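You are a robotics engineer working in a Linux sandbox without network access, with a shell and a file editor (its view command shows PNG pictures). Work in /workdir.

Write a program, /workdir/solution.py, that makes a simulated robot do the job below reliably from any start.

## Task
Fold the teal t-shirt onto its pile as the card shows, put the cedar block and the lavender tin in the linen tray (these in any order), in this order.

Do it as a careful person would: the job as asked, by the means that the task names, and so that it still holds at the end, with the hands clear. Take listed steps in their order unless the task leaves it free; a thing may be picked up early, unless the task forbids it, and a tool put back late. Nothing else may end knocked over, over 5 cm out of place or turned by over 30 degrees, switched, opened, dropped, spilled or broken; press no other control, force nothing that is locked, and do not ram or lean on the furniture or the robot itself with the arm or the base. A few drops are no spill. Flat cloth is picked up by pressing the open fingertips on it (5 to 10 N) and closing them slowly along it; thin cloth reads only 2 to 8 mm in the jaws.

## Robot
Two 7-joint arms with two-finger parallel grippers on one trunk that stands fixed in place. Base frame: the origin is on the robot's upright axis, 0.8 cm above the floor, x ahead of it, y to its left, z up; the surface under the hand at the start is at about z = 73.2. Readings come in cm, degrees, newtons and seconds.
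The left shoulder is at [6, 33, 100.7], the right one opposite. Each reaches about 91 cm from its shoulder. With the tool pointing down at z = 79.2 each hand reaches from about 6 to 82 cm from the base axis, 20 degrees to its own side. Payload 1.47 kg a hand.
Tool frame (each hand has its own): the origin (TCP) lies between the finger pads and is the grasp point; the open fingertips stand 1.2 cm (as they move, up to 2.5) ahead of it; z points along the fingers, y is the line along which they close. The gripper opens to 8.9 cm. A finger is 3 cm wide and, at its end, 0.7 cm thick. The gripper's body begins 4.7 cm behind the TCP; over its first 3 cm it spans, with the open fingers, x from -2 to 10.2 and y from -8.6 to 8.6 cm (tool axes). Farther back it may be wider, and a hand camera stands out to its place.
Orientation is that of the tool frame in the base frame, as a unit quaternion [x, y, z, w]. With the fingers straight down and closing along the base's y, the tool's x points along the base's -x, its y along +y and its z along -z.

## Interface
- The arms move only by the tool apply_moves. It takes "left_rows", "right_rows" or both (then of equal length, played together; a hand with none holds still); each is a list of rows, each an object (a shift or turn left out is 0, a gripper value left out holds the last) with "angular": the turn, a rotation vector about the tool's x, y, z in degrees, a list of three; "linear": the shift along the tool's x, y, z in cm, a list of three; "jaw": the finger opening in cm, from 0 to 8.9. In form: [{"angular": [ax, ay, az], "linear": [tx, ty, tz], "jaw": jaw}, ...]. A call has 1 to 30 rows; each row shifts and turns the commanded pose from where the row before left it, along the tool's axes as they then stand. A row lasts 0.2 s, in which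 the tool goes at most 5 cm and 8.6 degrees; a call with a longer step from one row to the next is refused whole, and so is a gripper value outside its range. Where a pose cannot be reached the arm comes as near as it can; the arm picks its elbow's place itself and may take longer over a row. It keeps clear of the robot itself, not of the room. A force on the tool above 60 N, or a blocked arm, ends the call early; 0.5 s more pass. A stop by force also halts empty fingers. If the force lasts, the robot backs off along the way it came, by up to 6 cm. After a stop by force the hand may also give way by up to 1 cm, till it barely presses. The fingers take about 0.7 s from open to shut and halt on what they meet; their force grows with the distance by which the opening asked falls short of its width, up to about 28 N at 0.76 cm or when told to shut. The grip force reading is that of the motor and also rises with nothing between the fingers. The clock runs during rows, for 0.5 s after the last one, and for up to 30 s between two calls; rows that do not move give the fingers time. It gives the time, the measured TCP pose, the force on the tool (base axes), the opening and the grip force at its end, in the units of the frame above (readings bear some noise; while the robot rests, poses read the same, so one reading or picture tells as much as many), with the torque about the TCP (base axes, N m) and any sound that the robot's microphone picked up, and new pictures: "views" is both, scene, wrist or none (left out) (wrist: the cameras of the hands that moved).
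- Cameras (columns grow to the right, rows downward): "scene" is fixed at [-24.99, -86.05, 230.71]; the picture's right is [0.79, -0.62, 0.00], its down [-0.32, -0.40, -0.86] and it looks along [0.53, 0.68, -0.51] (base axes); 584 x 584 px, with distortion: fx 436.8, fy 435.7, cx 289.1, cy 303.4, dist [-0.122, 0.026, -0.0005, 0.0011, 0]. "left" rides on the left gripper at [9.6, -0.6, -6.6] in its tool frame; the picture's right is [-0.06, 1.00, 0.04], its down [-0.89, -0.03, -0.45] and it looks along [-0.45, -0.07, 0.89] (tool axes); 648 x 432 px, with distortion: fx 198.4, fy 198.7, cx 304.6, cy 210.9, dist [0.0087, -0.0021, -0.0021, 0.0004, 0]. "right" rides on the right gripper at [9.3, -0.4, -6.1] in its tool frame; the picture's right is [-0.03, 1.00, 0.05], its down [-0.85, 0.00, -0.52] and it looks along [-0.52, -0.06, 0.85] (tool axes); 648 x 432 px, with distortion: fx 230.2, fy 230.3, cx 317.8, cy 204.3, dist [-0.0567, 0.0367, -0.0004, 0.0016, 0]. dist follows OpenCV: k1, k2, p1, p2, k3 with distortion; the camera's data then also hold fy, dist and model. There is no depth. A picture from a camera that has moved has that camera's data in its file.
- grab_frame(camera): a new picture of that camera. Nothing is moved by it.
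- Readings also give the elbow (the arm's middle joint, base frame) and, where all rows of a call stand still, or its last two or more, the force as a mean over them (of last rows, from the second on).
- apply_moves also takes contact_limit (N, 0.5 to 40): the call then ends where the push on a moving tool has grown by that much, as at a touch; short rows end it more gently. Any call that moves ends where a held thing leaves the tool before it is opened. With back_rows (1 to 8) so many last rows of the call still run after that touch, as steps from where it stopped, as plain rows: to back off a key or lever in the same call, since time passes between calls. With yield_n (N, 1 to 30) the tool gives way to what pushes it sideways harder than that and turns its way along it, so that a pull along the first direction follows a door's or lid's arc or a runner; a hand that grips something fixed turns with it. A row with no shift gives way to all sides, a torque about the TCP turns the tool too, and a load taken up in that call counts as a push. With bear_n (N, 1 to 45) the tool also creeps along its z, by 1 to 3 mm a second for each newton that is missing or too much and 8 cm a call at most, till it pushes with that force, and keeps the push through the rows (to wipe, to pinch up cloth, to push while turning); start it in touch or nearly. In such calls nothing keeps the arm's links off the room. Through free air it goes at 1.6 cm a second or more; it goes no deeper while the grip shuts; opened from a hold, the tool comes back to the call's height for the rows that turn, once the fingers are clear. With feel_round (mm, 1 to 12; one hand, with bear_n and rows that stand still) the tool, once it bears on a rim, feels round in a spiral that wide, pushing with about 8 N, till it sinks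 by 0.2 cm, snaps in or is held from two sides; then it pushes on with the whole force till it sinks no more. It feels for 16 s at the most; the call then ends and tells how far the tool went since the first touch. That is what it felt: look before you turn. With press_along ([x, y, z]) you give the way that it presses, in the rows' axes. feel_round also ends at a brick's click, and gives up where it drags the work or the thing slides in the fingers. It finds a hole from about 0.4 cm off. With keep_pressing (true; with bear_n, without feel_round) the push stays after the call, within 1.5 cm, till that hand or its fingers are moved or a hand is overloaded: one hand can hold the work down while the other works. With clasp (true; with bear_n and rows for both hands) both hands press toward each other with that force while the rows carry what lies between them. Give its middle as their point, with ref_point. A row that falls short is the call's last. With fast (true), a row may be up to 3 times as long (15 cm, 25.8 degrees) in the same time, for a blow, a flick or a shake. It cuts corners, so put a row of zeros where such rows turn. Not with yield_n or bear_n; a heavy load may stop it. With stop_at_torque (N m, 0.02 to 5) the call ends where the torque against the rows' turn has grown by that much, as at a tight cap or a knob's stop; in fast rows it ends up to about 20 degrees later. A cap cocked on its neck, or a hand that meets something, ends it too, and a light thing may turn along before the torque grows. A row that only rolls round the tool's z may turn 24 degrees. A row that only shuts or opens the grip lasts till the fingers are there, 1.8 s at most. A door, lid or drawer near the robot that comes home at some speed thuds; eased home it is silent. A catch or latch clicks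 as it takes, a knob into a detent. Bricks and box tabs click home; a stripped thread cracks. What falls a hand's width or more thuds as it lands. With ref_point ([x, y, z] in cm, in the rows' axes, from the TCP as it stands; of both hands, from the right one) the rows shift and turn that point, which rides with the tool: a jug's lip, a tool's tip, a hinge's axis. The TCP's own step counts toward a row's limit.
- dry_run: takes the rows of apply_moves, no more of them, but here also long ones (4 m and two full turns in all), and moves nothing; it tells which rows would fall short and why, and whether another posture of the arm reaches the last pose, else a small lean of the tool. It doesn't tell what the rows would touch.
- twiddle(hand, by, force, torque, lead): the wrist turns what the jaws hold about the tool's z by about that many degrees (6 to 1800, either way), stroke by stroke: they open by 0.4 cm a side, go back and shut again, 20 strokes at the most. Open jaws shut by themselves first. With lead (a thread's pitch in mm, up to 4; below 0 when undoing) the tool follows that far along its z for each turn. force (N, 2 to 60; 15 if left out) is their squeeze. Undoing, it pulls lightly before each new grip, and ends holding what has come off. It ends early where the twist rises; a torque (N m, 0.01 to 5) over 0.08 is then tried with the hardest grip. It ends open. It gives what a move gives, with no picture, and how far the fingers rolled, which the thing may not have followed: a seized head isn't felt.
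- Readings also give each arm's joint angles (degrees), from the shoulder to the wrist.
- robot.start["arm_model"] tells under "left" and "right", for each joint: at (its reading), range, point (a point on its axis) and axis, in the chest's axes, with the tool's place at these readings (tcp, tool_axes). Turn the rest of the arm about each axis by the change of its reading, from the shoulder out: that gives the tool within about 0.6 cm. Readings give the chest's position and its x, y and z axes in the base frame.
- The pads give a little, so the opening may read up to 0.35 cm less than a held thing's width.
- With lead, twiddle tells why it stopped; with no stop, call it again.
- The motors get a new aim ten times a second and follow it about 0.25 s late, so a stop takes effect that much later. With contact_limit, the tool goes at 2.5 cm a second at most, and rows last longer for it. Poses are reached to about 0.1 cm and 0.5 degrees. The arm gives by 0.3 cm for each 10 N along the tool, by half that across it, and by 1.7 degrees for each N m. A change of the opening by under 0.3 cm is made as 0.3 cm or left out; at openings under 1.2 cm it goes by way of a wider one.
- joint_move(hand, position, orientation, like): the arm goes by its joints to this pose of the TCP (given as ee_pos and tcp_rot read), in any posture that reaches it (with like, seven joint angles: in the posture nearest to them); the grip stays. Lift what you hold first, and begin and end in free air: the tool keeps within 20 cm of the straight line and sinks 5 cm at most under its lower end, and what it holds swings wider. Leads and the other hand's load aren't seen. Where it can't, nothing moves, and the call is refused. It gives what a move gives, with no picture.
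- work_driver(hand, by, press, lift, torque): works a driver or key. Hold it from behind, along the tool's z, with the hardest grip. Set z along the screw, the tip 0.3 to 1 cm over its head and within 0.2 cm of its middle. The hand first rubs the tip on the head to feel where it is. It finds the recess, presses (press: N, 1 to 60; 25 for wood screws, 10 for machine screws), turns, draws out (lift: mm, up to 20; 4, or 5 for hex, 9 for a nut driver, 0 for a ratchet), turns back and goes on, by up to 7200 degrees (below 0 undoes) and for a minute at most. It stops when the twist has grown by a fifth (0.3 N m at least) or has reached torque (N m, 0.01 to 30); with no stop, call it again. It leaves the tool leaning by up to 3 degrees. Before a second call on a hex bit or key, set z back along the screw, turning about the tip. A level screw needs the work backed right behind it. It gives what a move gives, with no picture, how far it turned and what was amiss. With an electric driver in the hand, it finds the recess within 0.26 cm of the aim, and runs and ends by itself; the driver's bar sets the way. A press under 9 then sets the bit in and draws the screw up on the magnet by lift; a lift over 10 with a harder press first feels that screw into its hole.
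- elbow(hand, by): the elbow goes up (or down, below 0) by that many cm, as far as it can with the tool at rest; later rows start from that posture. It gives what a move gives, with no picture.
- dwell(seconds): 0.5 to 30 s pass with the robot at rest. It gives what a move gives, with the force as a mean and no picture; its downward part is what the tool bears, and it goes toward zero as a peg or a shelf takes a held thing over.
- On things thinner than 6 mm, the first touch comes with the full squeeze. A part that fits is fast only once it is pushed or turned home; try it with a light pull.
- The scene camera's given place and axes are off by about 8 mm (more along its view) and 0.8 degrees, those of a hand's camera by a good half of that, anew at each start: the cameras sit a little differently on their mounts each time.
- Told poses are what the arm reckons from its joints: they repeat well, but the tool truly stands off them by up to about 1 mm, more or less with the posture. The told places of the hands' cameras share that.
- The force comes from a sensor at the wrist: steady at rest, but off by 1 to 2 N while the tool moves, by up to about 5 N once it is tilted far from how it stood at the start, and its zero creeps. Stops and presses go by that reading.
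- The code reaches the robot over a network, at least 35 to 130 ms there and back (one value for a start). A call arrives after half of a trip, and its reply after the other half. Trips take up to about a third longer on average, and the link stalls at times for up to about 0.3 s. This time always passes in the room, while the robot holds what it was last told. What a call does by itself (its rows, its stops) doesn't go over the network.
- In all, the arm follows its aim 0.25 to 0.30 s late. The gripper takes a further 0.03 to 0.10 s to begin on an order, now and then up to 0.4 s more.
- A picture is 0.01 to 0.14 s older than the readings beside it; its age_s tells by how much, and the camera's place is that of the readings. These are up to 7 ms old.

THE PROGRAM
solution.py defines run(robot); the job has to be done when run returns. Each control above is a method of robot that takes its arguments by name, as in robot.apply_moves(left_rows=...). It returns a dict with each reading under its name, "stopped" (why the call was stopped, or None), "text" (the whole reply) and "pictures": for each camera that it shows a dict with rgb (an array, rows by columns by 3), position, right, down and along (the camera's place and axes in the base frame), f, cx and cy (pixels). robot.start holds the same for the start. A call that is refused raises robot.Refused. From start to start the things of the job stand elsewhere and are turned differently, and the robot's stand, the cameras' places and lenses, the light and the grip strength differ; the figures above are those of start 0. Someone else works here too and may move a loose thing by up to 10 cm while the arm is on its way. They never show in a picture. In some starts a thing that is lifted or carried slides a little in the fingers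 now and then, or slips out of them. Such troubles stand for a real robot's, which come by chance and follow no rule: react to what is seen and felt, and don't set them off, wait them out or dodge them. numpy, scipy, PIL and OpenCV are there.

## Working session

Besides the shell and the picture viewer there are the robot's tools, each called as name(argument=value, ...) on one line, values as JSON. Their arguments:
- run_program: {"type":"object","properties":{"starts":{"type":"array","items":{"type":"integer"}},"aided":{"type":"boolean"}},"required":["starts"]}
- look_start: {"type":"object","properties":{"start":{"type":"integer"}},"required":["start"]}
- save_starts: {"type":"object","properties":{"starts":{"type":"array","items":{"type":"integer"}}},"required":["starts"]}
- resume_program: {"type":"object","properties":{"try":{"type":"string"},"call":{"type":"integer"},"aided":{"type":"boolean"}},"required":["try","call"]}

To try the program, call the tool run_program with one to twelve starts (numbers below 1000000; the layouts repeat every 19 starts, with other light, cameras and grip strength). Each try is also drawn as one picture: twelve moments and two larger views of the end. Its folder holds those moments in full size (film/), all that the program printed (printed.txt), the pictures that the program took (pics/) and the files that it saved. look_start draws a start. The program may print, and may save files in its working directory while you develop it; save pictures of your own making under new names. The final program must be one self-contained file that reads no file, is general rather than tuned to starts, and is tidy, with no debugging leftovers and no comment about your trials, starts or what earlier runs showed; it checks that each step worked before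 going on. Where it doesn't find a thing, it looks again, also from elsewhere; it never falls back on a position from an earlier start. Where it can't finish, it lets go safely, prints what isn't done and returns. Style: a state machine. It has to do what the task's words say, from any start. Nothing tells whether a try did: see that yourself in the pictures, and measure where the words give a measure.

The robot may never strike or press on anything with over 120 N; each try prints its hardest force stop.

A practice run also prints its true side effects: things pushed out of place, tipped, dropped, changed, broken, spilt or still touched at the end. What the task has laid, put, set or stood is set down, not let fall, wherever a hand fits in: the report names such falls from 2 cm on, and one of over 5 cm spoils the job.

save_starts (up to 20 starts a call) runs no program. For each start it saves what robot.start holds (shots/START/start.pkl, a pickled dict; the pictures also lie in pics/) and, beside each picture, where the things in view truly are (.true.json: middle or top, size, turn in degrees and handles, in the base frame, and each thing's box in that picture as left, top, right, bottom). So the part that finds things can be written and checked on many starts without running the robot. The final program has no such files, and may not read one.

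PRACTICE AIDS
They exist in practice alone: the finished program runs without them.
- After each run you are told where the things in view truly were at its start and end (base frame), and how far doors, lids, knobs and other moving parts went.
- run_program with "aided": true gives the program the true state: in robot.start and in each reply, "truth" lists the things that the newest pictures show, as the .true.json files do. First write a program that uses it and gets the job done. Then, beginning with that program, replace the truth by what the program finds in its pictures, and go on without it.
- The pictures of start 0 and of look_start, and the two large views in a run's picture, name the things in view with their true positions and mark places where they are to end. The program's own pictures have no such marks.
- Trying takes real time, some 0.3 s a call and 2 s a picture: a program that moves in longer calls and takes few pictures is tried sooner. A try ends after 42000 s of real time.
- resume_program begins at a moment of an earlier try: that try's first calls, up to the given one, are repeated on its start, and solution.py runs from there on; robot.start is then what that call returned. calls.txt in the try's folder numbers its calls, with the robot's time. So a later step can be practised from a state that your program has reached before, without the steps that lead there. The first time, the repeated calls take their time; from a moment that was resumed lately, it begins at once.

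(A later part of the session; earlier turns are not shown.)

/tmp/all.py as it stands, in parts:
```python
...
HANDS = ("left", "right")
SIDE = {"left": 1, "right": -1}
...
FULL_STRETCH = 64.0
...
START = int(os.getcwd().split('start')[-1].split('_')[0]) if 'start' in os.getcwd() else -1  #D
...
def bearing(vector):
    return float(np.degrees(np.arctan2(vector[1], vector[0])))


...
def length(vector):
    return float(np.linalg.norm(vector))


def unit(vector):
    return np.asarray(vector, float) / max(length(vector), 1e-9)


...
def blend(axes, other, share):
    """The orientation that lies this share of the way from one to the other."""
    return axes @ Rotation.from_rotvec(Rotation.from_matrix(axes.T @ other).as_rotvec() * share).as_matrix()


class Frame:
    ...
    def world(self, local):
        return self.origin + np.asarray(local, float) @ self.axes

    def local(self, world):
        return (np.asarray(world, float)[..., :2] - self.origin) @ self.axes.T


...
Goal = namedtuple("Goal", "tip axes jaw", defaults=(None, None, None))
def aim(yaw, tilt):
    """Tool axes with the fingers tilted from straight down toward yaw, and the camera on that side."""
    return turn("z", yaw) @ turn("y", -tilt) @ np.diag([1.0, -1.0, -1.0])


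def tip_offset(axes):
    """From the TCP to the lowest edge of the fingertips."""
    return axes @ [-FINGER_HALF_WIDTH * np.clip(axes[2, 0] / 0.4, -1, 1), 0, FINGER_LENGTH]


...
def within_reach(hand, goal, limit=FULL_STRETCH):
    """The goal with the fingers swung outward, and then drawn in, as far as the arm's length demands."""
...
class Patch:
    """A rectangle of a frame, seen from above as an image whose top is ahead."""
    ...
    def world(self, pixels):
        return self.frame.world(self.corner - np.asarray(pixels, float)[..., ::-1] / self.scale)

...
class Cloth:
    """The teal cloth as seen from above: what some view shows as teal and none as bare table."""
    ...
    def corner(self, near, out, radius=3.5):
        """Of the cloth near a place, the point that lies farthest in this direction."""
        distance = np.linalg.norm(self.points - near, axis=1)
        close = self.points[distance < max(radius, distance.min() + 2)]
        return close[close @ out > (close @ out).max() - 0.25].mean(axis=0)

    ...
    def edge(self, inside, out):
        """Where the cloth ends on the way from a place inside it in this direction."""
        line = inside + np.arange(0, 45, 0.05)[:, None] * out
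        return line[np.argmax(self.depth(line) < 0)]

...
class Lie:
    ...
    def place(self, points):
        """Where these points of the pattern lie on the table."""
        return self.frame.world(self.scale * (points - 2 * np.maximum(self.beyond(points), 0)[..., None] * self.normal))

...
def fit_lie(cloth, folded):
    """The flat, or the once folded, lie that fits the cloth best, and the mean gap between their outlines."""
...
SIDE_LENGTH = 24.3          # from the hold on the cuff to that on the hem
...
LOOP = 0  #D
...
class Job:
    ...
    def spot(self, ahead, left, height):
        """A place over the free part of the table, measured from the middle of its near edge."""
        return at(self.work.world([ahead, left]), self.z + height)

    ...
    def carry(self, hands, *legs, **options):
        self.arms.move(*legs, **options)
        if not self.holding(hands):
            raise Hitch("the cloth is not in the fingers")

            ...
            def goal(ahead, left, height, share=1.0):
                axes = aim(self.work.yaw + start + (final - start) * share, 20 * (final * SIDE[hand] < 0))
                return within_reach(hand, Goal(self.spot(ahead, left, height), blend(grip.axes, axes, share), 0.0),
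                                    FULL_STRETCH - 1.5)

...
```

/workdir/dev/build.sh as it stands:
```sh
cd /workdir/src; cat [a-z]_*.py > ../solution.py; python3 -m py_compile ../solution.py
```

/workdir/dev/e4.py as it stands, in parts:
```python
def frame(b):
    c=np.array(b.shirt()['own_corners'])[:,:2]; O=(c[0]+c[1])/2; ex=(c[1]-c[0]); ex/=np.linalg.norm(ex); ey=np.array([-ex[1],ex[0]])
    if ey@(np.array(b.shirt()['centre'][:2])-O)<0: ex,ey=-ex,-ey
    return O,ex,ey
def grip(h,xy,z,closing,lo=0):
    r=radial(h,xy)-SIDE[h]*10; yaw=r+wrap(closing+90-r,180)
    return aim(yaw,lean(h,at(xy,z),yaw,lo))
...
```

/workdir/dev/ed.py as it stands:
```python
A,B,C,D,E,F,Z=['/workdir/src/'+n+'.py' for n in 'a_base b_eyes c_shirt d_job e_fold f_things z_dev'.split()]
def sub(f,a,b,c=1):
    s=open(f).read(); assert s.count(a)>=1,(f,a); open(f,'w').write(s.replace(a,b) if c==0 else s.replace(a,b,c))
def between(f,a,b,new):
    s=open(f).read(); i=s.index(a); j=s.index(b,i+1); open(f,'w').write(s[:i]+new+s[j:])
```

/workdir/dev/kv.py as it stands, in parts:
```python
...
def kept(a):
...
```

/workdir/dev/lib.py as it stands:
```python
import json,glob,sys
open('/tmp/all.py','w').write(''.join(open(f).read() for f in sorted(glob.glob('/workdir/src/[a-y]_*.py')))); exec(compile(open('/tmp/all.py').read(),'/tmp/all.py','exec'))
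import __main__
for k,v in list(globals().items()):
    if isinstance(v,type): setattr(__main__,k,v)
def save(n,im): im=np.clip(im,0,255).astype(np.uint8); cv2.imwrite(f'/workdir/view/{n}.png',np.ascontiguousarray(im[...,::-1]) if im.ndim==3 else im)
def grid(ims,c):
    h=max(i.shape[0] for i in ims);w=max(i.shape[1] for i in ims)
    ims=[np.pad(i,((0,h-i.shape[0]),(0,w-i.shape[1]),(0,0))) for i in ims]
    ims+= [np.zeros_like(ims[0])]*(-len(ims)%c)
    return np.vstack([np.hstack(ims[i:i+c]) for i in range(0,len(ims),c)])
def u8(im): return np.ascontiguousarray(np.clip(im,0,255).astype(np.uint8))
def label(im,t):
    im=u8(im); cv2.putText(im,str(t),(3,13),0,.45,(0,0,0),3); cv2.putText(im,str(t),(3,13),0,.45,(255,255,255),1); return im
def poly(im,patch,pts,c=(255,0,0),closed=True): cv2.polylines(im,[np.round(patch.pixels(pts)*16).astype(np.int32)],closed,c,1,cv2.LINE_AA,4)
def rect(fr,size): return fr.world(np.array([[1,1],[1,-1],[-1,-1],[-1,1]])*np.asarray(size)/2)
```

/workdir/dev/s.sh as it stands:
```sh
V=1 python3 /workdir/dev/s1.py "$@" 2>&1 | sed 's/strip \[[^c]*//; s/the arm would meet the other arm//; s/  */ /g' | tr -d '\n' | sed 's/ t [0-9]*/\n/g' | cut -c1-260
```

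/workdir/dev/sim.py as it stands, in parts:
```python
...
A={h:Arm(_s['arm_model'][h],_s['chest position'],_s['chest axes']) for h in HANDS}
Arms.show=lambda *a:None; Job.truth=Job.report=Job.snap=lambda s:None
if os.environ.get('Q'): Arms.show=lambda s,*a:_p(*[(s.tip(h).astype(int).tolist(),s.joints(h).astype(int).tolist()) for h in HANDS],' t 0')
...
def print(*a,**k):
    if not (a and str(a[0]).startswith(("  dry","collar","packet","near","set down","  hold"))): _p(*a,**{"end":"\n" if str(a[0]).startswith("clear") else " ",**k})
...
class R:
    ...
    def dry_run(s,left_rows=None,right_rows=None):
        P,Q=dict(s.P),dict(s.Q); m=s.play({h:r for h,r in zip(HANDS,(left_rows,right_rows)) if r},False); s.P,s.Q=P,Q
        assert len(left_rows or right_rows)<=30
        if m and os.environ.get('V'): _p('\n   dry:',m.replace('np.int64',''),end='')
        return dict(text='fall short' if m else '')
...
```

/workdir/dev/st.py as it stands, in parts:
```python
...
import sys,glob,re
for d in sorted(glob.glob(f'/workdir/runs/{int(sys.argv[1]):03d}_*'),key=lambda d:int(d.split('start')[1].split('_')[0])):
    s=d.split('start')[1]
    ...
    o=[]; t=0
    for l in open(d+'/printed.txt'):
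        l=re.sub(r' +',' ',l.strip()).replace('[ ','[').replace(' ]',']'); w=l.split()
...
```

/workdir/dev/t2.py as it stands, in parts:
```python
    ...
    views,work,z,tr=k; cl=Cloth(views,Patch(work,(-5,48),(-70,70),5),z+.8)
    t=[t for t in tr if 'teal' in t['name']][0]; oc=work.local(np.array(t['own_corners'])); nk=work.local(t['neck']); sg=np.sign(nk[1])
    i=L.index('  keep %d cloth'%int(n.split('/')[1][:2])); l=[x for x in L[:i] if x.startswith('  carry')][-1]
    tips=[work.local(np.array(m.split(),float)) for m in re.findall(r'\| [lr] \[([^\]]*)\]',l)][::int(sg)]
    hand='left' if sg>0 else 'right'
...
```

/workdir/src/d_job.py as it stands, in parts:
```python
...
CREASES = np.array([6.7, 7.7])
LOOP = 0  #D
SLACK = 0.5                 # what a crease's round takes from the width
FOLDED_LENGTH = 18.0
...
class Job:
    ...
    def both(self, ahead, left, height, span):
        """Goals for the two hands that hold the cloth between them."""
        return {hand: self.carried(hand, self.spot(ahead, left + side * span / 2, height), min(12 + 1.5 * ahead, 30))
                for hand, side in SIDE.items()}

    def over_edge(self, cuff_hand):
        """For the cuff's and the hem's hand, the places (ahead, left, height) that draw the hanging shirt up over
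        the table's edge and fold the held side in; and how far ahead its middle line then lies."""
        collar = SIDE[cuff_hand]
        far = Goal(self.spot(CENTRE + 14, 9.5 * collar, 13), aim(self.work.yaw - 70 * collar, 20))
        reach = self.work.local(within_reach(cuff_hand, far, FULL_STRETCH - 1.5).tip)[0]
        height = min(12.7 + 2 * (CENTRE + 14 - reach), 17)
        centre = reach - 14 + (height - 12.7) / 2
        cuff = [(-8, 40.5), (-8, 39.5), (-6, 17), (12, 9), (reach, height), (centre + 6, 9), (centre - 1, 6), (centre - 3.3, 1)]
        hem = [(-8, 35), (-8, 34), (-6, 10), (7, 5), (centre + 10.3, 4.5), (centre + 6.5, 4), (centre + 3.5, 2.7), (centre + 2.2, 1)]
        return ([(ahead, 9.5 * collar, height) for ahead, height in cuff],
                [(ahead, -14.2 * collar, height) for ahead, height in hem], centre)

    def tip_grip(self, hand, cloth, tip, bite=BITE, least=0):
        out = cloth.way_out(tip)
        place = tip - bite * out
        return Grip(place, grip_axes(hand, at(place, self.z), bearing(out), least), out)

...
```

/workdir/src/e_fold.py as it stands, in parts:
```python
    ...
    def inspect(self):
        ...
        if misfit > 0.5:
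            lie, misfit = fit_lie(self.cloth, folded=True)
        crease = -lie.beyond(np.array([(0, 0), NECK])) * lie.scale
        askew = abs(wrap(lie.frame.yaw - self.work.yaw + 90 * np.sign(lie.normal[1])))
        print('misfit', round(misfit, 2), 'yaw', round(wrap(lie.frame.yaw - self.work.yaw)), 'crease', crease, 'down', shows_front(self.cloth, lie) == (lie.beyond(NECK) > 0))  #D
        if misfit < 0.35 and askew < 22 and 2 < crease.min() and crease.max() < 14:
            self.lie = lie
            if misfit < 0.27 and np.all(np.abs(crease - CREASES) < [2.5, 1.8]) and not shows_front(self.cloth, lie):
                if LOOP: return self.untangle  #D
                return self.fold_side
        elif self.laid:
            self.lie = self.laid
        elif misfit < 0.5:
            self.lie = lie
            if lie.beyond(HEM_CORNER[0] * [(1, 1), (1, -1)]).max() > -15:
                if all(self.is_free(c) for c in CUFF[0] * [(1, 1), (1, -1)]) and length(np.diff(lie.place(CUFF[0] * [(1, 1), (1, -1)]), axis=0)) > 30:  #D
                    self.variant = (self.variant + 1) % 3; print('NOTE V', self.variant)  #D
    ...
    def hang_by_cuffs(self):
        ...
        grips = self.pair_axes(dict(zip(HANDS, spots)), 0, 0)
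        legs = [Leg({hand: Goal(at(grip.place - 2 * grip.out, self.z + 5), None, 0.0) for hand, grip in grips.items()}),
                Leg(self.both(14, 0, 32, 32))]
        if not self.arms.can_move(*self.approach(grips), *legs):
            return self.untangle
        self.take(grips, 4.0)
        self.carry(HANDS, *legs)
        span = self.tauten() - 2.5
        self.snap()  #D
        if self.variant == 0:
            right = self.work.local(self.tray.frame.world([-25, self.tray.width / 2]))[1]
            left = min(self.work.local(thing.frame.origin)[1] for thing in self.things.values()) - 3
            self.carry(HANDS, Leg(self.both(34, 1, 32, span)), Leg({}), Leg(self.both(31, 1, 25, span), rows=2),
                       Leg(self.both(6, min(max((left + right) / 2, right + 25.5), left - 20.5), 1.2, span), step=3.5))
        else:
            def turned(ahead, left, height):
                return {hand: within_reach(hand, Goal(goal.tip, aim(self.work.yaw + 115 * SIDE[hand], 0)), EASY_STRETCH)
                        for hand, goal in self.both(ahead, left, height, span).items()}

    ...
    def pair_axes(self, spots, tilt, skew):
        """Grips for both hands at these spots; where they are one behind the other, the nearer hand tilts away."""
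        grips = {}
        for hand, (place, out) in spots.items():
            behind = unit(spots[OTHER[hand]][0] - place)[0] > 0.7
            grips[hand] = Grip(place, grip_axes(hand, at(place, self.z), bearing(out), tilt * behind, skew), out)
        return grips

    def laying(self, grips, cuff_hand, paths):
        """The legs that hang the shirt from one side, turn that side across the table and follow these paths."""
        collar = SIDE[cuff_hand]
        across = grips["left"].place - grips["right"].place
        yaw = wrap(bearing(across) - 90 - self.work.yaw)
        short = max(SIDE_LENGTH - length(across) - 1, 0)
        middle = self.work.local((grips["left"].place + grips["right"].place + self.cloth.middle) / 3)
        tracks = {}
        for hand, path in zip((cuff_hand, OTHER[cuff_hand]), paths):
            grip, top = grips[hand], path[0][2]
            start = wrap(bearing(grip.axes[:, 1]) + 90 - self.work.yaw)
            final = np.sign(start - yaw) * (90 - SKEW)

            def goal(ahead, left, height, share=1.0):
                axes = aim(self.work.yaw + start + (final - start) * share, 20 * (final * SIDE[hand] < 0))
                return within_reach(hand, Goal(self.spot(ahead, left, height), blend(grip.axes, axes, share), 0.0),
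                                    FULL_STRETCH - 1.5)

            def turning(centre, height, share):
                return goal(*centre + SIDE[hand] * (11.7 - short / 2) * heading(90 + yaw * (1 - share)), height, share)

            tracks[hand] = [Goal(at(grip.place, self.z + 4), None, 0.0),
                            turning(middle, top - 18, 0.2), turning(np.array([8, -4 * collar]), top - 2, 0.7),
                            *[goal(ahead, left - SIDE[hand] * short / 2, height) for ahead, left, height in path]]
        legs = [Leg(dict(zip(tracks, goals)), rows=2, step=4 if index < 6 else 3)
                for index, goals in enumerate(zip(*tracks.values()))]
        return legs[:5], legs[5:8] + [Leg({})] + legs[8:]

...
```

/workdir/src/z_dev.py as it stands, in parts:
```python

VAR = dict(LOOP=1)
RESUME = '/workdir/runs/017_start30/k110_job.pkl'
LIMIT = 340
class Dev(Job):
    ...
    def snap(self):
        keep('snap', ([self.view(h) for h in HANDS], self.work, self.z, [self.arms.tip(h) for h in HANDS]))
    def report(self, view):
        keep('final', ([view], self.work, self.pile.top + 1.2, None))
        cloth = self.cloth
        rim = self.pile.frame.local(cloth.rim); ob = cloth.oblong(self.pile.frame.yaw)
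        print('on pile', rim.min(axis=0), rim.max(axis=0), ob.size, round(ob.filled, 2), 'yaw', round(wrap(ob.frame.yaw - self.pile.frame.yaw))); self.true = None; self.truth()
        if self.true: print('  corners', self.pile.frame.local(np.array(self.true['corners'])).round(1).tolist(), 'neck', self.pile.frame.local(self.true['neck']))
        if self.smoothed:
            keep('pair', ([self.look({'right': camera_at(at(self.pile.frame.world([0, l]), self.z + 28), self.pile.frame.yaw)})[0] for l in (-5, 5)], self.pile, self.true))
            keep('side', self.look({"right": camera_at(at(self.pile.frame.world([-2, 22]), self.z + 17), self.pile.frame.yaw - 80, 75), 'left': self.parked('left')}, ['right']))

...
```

View /workdir/view/b.png

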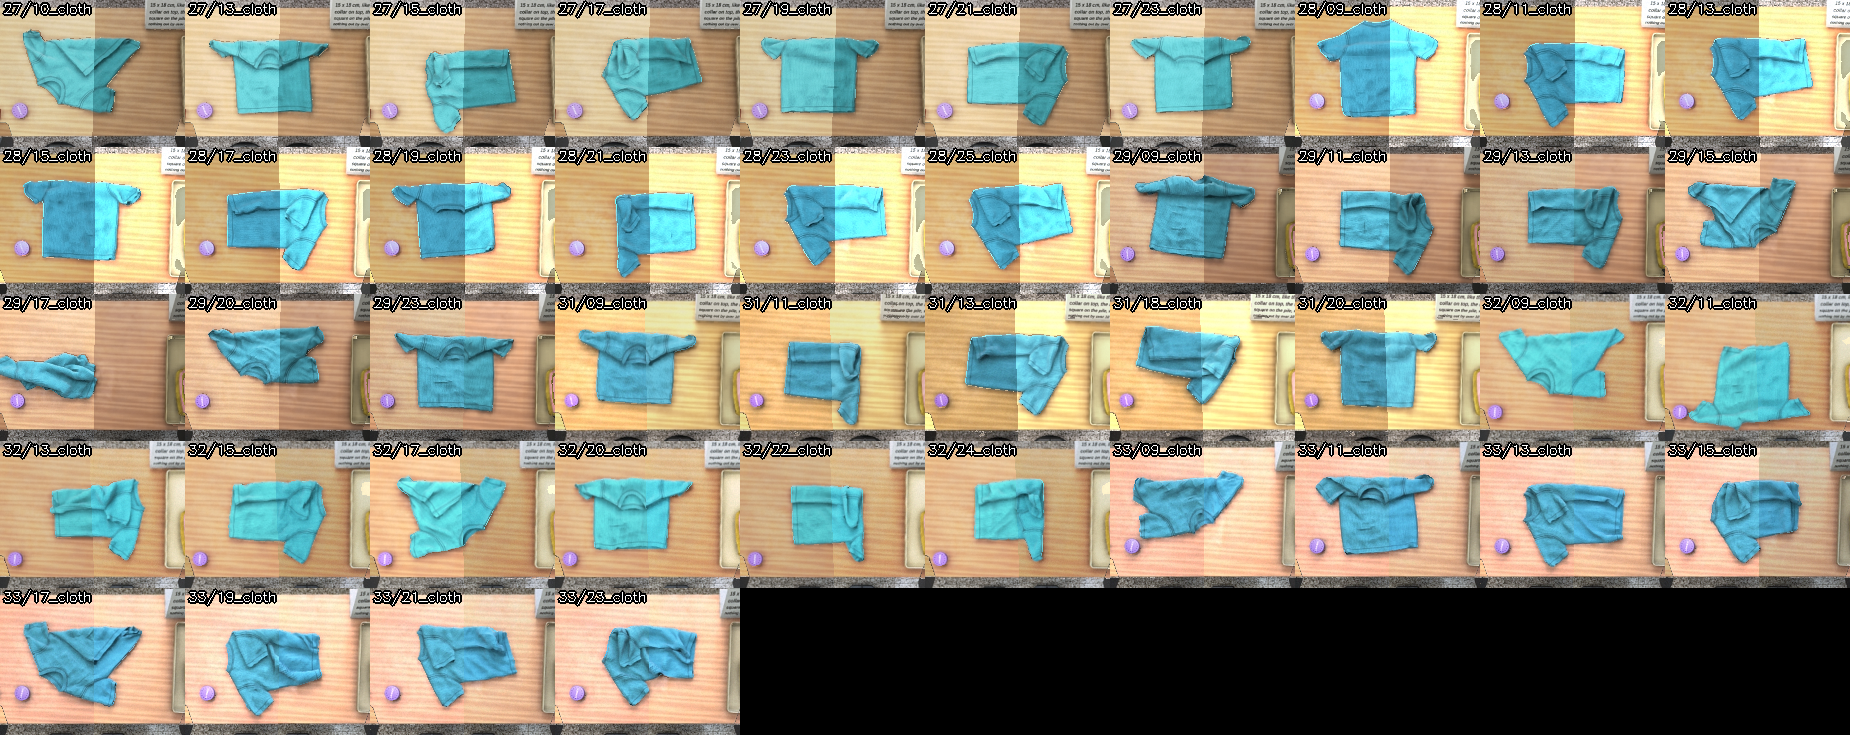

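View /workdir/view/a.png

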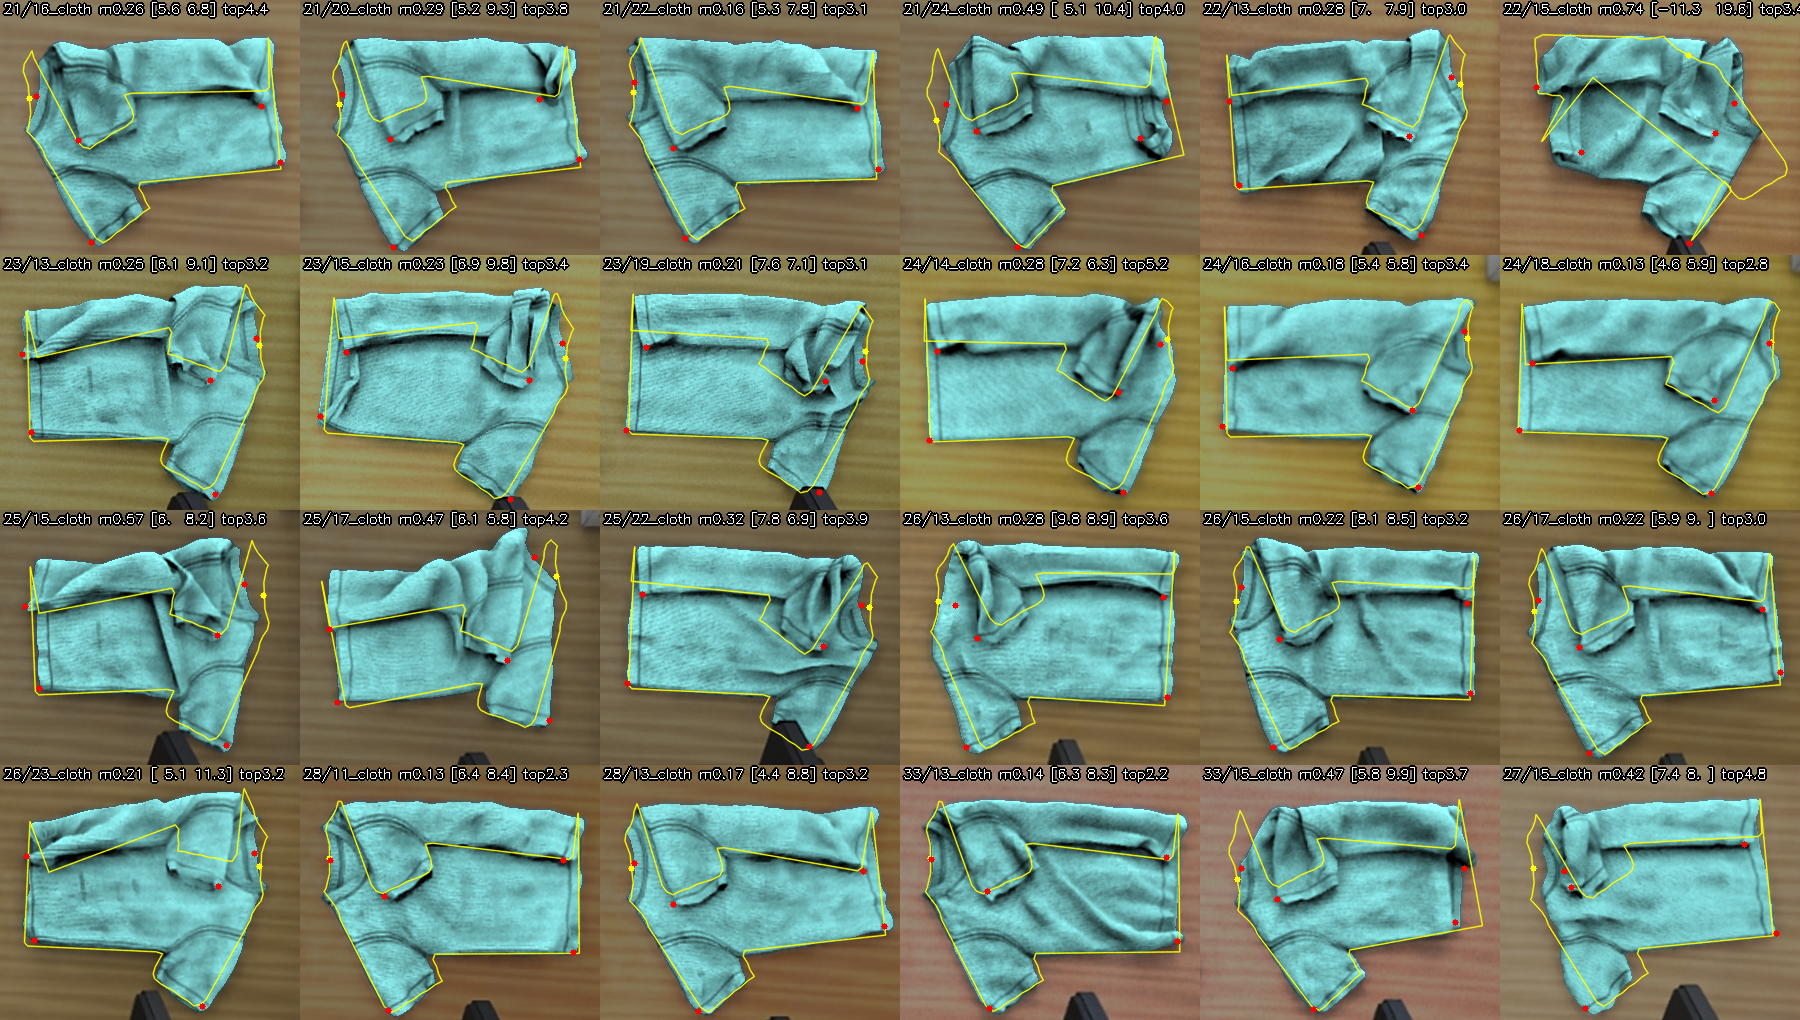

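```bash
cd /workdir/dev; cat > sp.py <<'E'
"""sp.py RUN: a line a spread"""
from kv import *
import re
def tr(k): return [t for t in k[3] if 'teal' in t['name']][0]
def tips(l): return [np.array(m.split(),float)[:2] for m in re.findall(r'\| [lr] \[([^\]]*)\]',l)]
rows=[]
for d in sorted(glob.glob(f'/workdir/runs/{int(sys.argv[1]):03d}_*')):
  L=open(d+'/printed.txt').read().split('\n'); ks=[(i,int(l.split()[1])) for i,l in enumerate(L) if re.match(r'  keep \d+ cloth',l)]
  for (i0,a),(i1,b) in zip(ks,ks[1:]):
    seg=L[i0:i1]; s=[l for l in seg if l.startswith('spread')]
    if not s or any('HITCH' in l for l in seg): continue
    w=s[0].split(); sg=SIDE[w[1]]; A_,B_=[pickle.load(open(f'{d}/k{x:03d}_cloth.pkl','rb')) for x in (a,b)]; views,work,z,_=B_
    tc,th=tips([l for l in seg if l.startswith('  squeeze')][0])[::sg]; oc=np.array(tr(A_)['own_corners'])[:,:2]
    pa=Patch(work,(-5,48),(-70,70),5); c0=Cloth(A_[0],pa,z+.3)
    u=unit(tc-th); v=np.array([-u[1],u[0]]); v*=np.sign(v@(th-c0.middle)); al=u*np.cos(.31)-v*np.sin(.31); out=v*np.cos(.31)+u*np.sin(.31)
    hc=min(oc[:2],key=lambda p:length(p-th)); cc=min(oc[2:],key=lambda p:length(p-tc))
    cl=Cloth(views,pa,z+.3); lie,m=fit_lie(cl,True)
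    if m>.5: continue
    t=tr(B_); o=work.local(np.array(t['own_corners'])); nk=work.local(t['neck']); hem=o[:2][np.argsort(o[:2,0])]; cuff=o[2:][np.argsort(o[2:,0])]; c=float(w[3])
    side=-np.sign(lie.normal[1]); bump=cl.corner(lie.place(np.array([35.3,4.6*side])),unit(lie.frame.ahead+float(os.environ.get('K',.2))*side*lie.frame.left),2.5)
    e=lambda l,d=1:work.local(cl.edge(work.world([c,l*sg]),d*work.ahead))[0]-c
    kind='re' if abs(int(w[5]))<40 else 'flip' if int(w[5])*sg<0 else 'non'
    rows.append((kind,f"{d[-2:]}/{b}{w[1][0]} m{m:.2f}",[(th-hc)@al,(hc-th)@out,(cc-tc)@al,(cc-tc)@out,length(tc-th),nk[0]-c,work.local(bump)[0]+4.4-nk[0],e(9),e(-13),hem[0,0]-c,hem[1,0]-c,cuff[1,0]-c,hem[0,1]*sg,hem[1,1]*sg,nk[1]*sg]))
print(' '*20,*[f'{x:>5}' for x in 'hAl hIn cAl cIn len neck err crC crH hemN hemF cuffF lN lF lNk'.split()])
for k in 'flip','non','re':
    for r in rows:
        if r[0]==k: print(f'{k:4} {r[1]:15}',*[f'{x:5.1f}' for x in r[2]])
    if any(r[0]==k for r in rows): print(f'{"mean":20}',*[f'{x:5.1f}' for x in np.mean([r[2] for r in rows if r[0]==k],0)])
E
python3 sp.py 24
```

```text
                       hAl   hIn   cAl   cIn   len  neck   err   crC   crH  hemN  hemF cuffF    lN    lF   lNk
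flip 23/19r m0.21      1.4   1.7   1.2  -0.2  23.4  -2.1   0.8   5.6   7.1 -11.3  -0.2  -4.8 -17.4 -14.7  14.1
flip 24/14r m0.28      1.9   1.4   0.5   1.3  23.0   0.9  -1.3   7.3   7.1 -11.8   0.0  -5.5 -16.1 -15.0  14.7
flip 25/22r m0.32      1.4   2.1   1.0   0.3  23.3  -1.0  -1.2   5.4   7.0 -11.5   0.4  -6.5 -16.1 -14.2  15.1
flip 26/13l m0.28      1.5   0.9   0.9   0.8  24.3  -0.1  -0.7   8.1   7.7 -12.4   1.0  -4.5 -15.8 -15.3  12.5
flip 27/15l m0.42      1.8   1.9   0.3   0.6  23.4  -3.7  -0.5   4.4   6.0 -11.9  -0.1  -5.9 -18.4 -14.1   9.9
flip 27/21r m0.10      1.4   1.3   0.6   0.5  23.2   0.1  -0.2   8.2   7.6 -12.4   0.3  -4.5 -17.5 -14.7  16.2
flip 28/11l m0.13      1.8   1.0   0.1   0.6  24.2   0.1  -0.3   8.4   7.2 -12.2   0.1  -4.7 -16.6 -15.3  15.7
flip 28/17r m0.10      1.5   1.3   0.6   0.4  22.8   0.8  -0.1   8.8   7.1 -11.2  -0.2  -4.8 -17.2 -14.9  16.1
flip 29/11r m0.35      1.7   1.8   1.2   0.5  23.2  -0.4  -0.6   7.1   7.9 -11.0   1.4  -5.0 -16.4 -15.3  12.8
flip 33/13l m0.14      2.0   1.0   0.2   0.5  22.9   0.3  -0.0   8.6   7.2 -10.5   0.6  -3.9 -16.8 -15.4  16.0
mean                   1.6   1.4   0.7   0.5  23.4  -0.5  -0.4   7.2   7.2 -11.6   0.3  -5.0 -16.8 -14.9  14.3
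non  21/20l m0.29      1.5   1.7   1.5   1.0  20.9   1.1  -0.1   8.6   7.9  -7.6   0.4  -4.9 -16.3 -11.1  15.3
non  23/13r m0.25      1.1   1.4   1.3   1.5  23.9   1.7  -0.1   9.0   5.5 -10.8  -0.4  -3.8 -12.9 -14.1  17.1
non  26/23r m0.21      0.6   1.6   1.6   0.9  24.8   0.4  -0.2   8.6   5.0 -11.1   0.1  -3.9 -13.0 -14.0  16.3
non  32/13r m0.38      1.5   1.3   0.2   2.0  23.0   4.4  -0.3   9.3   6.2  -9.6  -0.8  -5.2 -12.9 -14.8  15.6
non  33/19l m0.27      1.4   0.8   1.6   0.8  25.0  -1.0   0.2   9.0   7.4  -7.2   2.1  -3.8 -14.8 -13.5  17.0
mean                   1.2   1.4   1.2   1.2  23.5   1.3  -0.1   8.9   6.4  -9.3   0.3  -4.3 -14.0 -13.5  16.3
re   21/16l m0.26      1.6   1.9   1.7   1.4  24.7   1.9   0.1   8.4   9.7  -7.0   0.5  -4.1 -16.4 -14.0  16.0
re   21/22l m0.16      1.4   2.1   1.9   1.4  24.4   4.4  -0.2  10.1   9.1  -7.3   0.9  -4.4 -17.2 -14.5  15.3
re   21/24l m0.49      1.3   1.9   1.7   1.2  24.6   0.3  -0.4   8.9   9.4  -4.1   0.7  -3.3 -11.6 -15.1  14.3
re   22/13r m0.28      1.5   2.1   1.3   1.2  23.7   4.9   0.1  10.1   7.9  -9.6   1.6  -2.9 -12.7 -14.1  15.5
re   23/15r m0.23      1.3   1.8   1.2   1.2  23.7   1.9  -0.1   9.4   8.3  -7.8   0.8  -3.1 -17.5 -14.1  14.7
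re   24/16r m0.18      1.4   2.3   0.8   1.8  24.7   6.0  -0.1   9.9   9.8  -6.7   1.0  -4.5 -15.2 -13.8  17.2
re   24/18r m0.13      1.7   2.1   1.0   1.4  25.1   3.3   0.2   9.1   9.0  -8.3   0.6  -4.4 -16.1 -14.3  17.2
re   24/20r m0.19      1.4   2.3   1.3   1.4  24.7   4.2  -0.1  10.7   9.5  -5.9   0.7  -4.2 -17.4 -14.7  16.0
re   25/17r m0.47      1.3   2.1   1.0   1.1  24.0   9.9   0.1  13.2   8.4  -9.3   0.4  -3.8 -13.0 -14.1  13.3
re   26/15l m0.22      1.7   1.7   1.5   1.3  24.7   3.3  -0.3   9.0   8.1 -10.8   1.2  -3.7 -15.0 -14.6  15.5
re   26/17l m0.22      1.2   2.0   1.5   1.1  24.8   2.7   0.1   9.1   9.3  -7.0   1.5  -3.7 -16.4 -14.1  15.8
re   27/17l m0.45      1.8   2.4   1.6   1.1  24.4   0.6   0.8   9.8  10.0  -5.2   1.0  -3.1 -18.2 -14.8  13.0
re   28/13l m0.17      1.4   2.1   1.6   1.1  23.3   1.9   0.0  10.2   9.8  -6.4   1.0  -3.4 -18.0 -15.2  15.3
re   28/23l m0.10      1.2   1.9   1.6   1.6  24.0   2.6  -0.4  10.0   9.4  -7.3   1.1  -4.3 -18.1 -14.8  15.6
re   28/25l m0.18      1.2   2.1   1.3   1.4  24.5   0.5  -0.1   9.2  10.4  -5.5   1.3  -4.0 -18.3 -14.3  15.5
re   29/13r m0.24      1.1   2.2   1.6   1.3  23.6   2.8  -0.2   8.5   8.1  -9.4   0.8  -3.8 -15.5 -13.8  15.0
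re   31/13r m0.11      1.3   2.0   1.5   1.3  23.6   0.9   0.3   9.0   8.5  -7.9   0.3  -4.4 -17.9 -13.8  16.2
re   32/15r m0.19      1.5   2.2   1.2   1.2  23.7   2.0   0.3   9.3   8.1 -10.2   0.6  -3.4 -16.7 -14.4  15.0
re   33/15l m0.47      1.4   2.3   1.7   1.4  24.0   0.4   0.1   8.7   8.8  -6.8   0.4  -3.7 -12.9 -14.1  15.6
re   33/21l m0.23      1.3   1.9   1.5   1.2  23.7   3.3  -0.2  10.0   8.4  -4.4   0.7  -4.5 -17.7 -14.2  14.9
re   33/23l m0.45      0.9   0.5   1.7   1.4  25.1   1.2   0.8   9.4   8.2  -6.0   0.6  -3.7 -15.5 -13.6  12.7
mean                   1.4   2.0   1.4   1.3  24.2   2.8   0.0   9.6   9.0  -7.3   0.8  -3.8 -16.1 -14.3  15.2
```

```bash
cd /workdir/dev; cat > hv.py <<'E'
"""hv.py cols width run_start/idx: raw wrist pictures of snaps"""
from kv import *
ims=[]
for a in sys.argv[3:]:
  for n,k in kept(a):
    for v in k[0]:
        w=int(sys.argv[2]); ims.append(label(cv2.resize(v.rgb,(w,w*2//3),interpolation=cv2.INTER_AREA),n))
save('a',grid(ims,int(sys.argv[1])))
E
python3 hv.py 4 400 24_28/10,12,20,22 24_21/23 24_23/12,14 24_26/14
```

```text
(no output)
```

View /workdir/view/a.png

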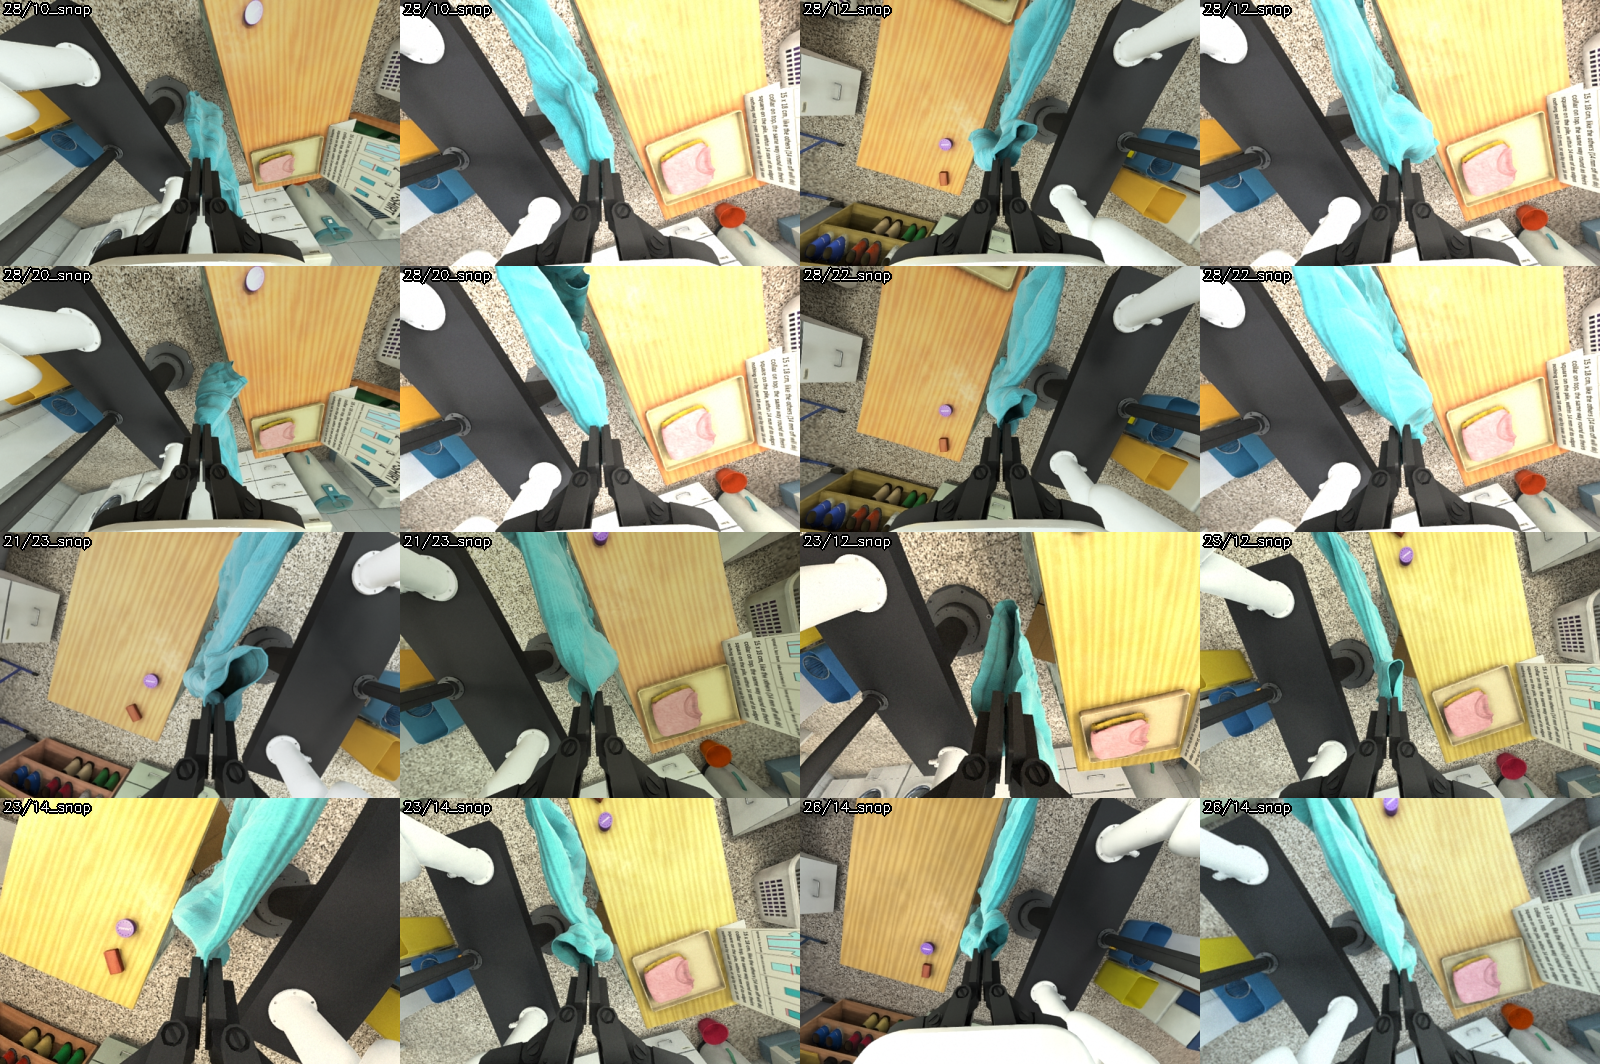

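```bash
cd /workdir/dev; cat > e25.py <<'E'
from ed import *
sub(E,'''        short = max(SIDE_LENGTH - length(across) - 1, 0)
''','''        span = np.clip(length(across) - 0.8, 21.5, 24.5)
''')
sub(E,'''                axes = aim(self.work.yaw + start + (final - start) * share, 20 * (final * SIDE[hand] < 0))
                return within_reach(hand, Goal(self.spot(ahead, left, height), blend(grip.axes, axes, share), 0.0),
                                    FULL_STRETCH - 1.5)
''','''                axes = aim(self.work.yaw + start + (final - start) * share, 20 * (final * SIDE[hand] < 0))
                axes = blend(grip.axes, axes, share)
                tip = self.spot(ahead, left, height) + tip_offset(axes) - axes @ grip.axes.T @ tip_offset(grip.axes)
                return within_reach(hand, Goal(tip, axes, 0.0), FULL_STRETCH - 1.5)
''')
sub(E,'(11.7 - short / 2)','span / 2')
sub(E,'*[goal(ahead, left - SIDE[hand] * short / 2, height) for ahead, left, height in path]]','*[goal(ahead, SIDE[hand] * span / 2 - 3 * collar, height) for ahead, height in path]]')
sub(E,'path[0][2]','path[0][1]')
between(D,'        return ([(ahead, 9.5 * collar','    def tip_grip','        return cuff, hem, centre\n\n')
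sub(D,'(ahead, left, height) that draw','(ahead, height) that draw')
sub(E,'''        self.snap()  #D
        self.carry(HANDS, *drawing)
''','''        self.probe(centre, collar)  #D
        self.carry(HANDS, *drawing[:3]); drawing = drawing[3:]; self.probe(centre, collar)  #D
        self.carry(HANDS, *drawing)
        self.probe(centre, collar)  #D
''')
sub(E,'bearing(out), tilt * behind, skew)','bearing(out), tilt if behind else min(tilt, PINCH_TILT), skew)')
sub(D,'LOOP = 0  #D','LOOP = 0  #D\nPINCH_TILT = 0')
sub(E,"if LOOP: return self.untangle  #D","if LOOP: return (self.untangle, self.spread)[LOOP - 1]  #D")
sub(Z,'    def report','''    def probe(self, c, sg):
        self.snap()
        for t in self.robot.dry_run(left_rows=[{}]).get('truth', []):
            if 'teal' in t['name']:
                f = lambda p: np.array([self.work.local(p)[0] - c, self.work.local(p)[1] * sg, p[2] - self.z])
                print('  PROBE tips', *[f(self.arms.tip(h)) for h in HANDS[::sg]], 'own', *[f(p) for p in t['own_corners']], 'neck', f(t['neck']))
    def report''')
sub(Z,'VAR = dict(LOOP=1)','VAR = dict(LOOP=2, PINCH_TILT=25 * (START % 2))'); sub(Z,'LIMIT = 340','LIMIT = 112')
E
python3 e25.py; sh build.sh; sed -i 's/Job.snap=lambda s:None/Job.snap=Job.probe=lambda s,*a:None/' sim.py; sh s.sh PINCH_TILT=25 spread+ flat+ | cut -c1-150
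```

```text
spread+ (45, -10, -6) spread left centre 24.0 askew 18 35 20 ins clear 5 body 27 wind [158 141 74 117]
spread+ (50, -10, 6) spread left centre 24.0 askew 18 35 20 ins clear 5 body 28 wind [ 51 60 53 110]
spread+ (45, 0, 7) spread left centre 24.0 askew 18 35 20 ins clear 5 body 29 wind [ 54 34 67 102]
spread+ (50, 0, -7) spread left centre 24.0 askew 18 35 20 ins clear 5 body 31 wind [ 34 21 42 104]
spread+ (45, 12, -5) spread left centre 24.0 askew 18 35 20 ins clear 5 body 23 wind [167 138 73 120]
spread+ (50, 12, 5) spread left centre 24.0 askew 18 35 20 ins clear 5 body 29 wind [ 77 71 67 109]
flat+ (45, -10, -6) spread left centre 24.0 askew -71 35 20 ins clear 9 body 30 wind [ 25 44 102 111]
flat+ (50, -10, 6) spread left centre 24.0 askew -71 35 20 ins clear 9 body 28 wind [ 44 41 110 122]
flat+ (45, 0, 7) spread right centre 24.0 askew 72 35 20 ins clear 6 body 27 wind [ 31 49 88 104]
flat+ (50, 0, -7) spread left centre 24.0 askew -71 35 20 ins clear 6 body 29 wind [29 45 80 95]
flat+ (45, 12, -5) spread right centre 24.0 askew 72 35 20 ins clear 8 body 29 wind [ 20 43 115 125]
flat+ (50, 12, 5) spread right centre 24.0 askew 72 35 20 ins clear 8 body 31 wind [ 27 36 98 110]
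```

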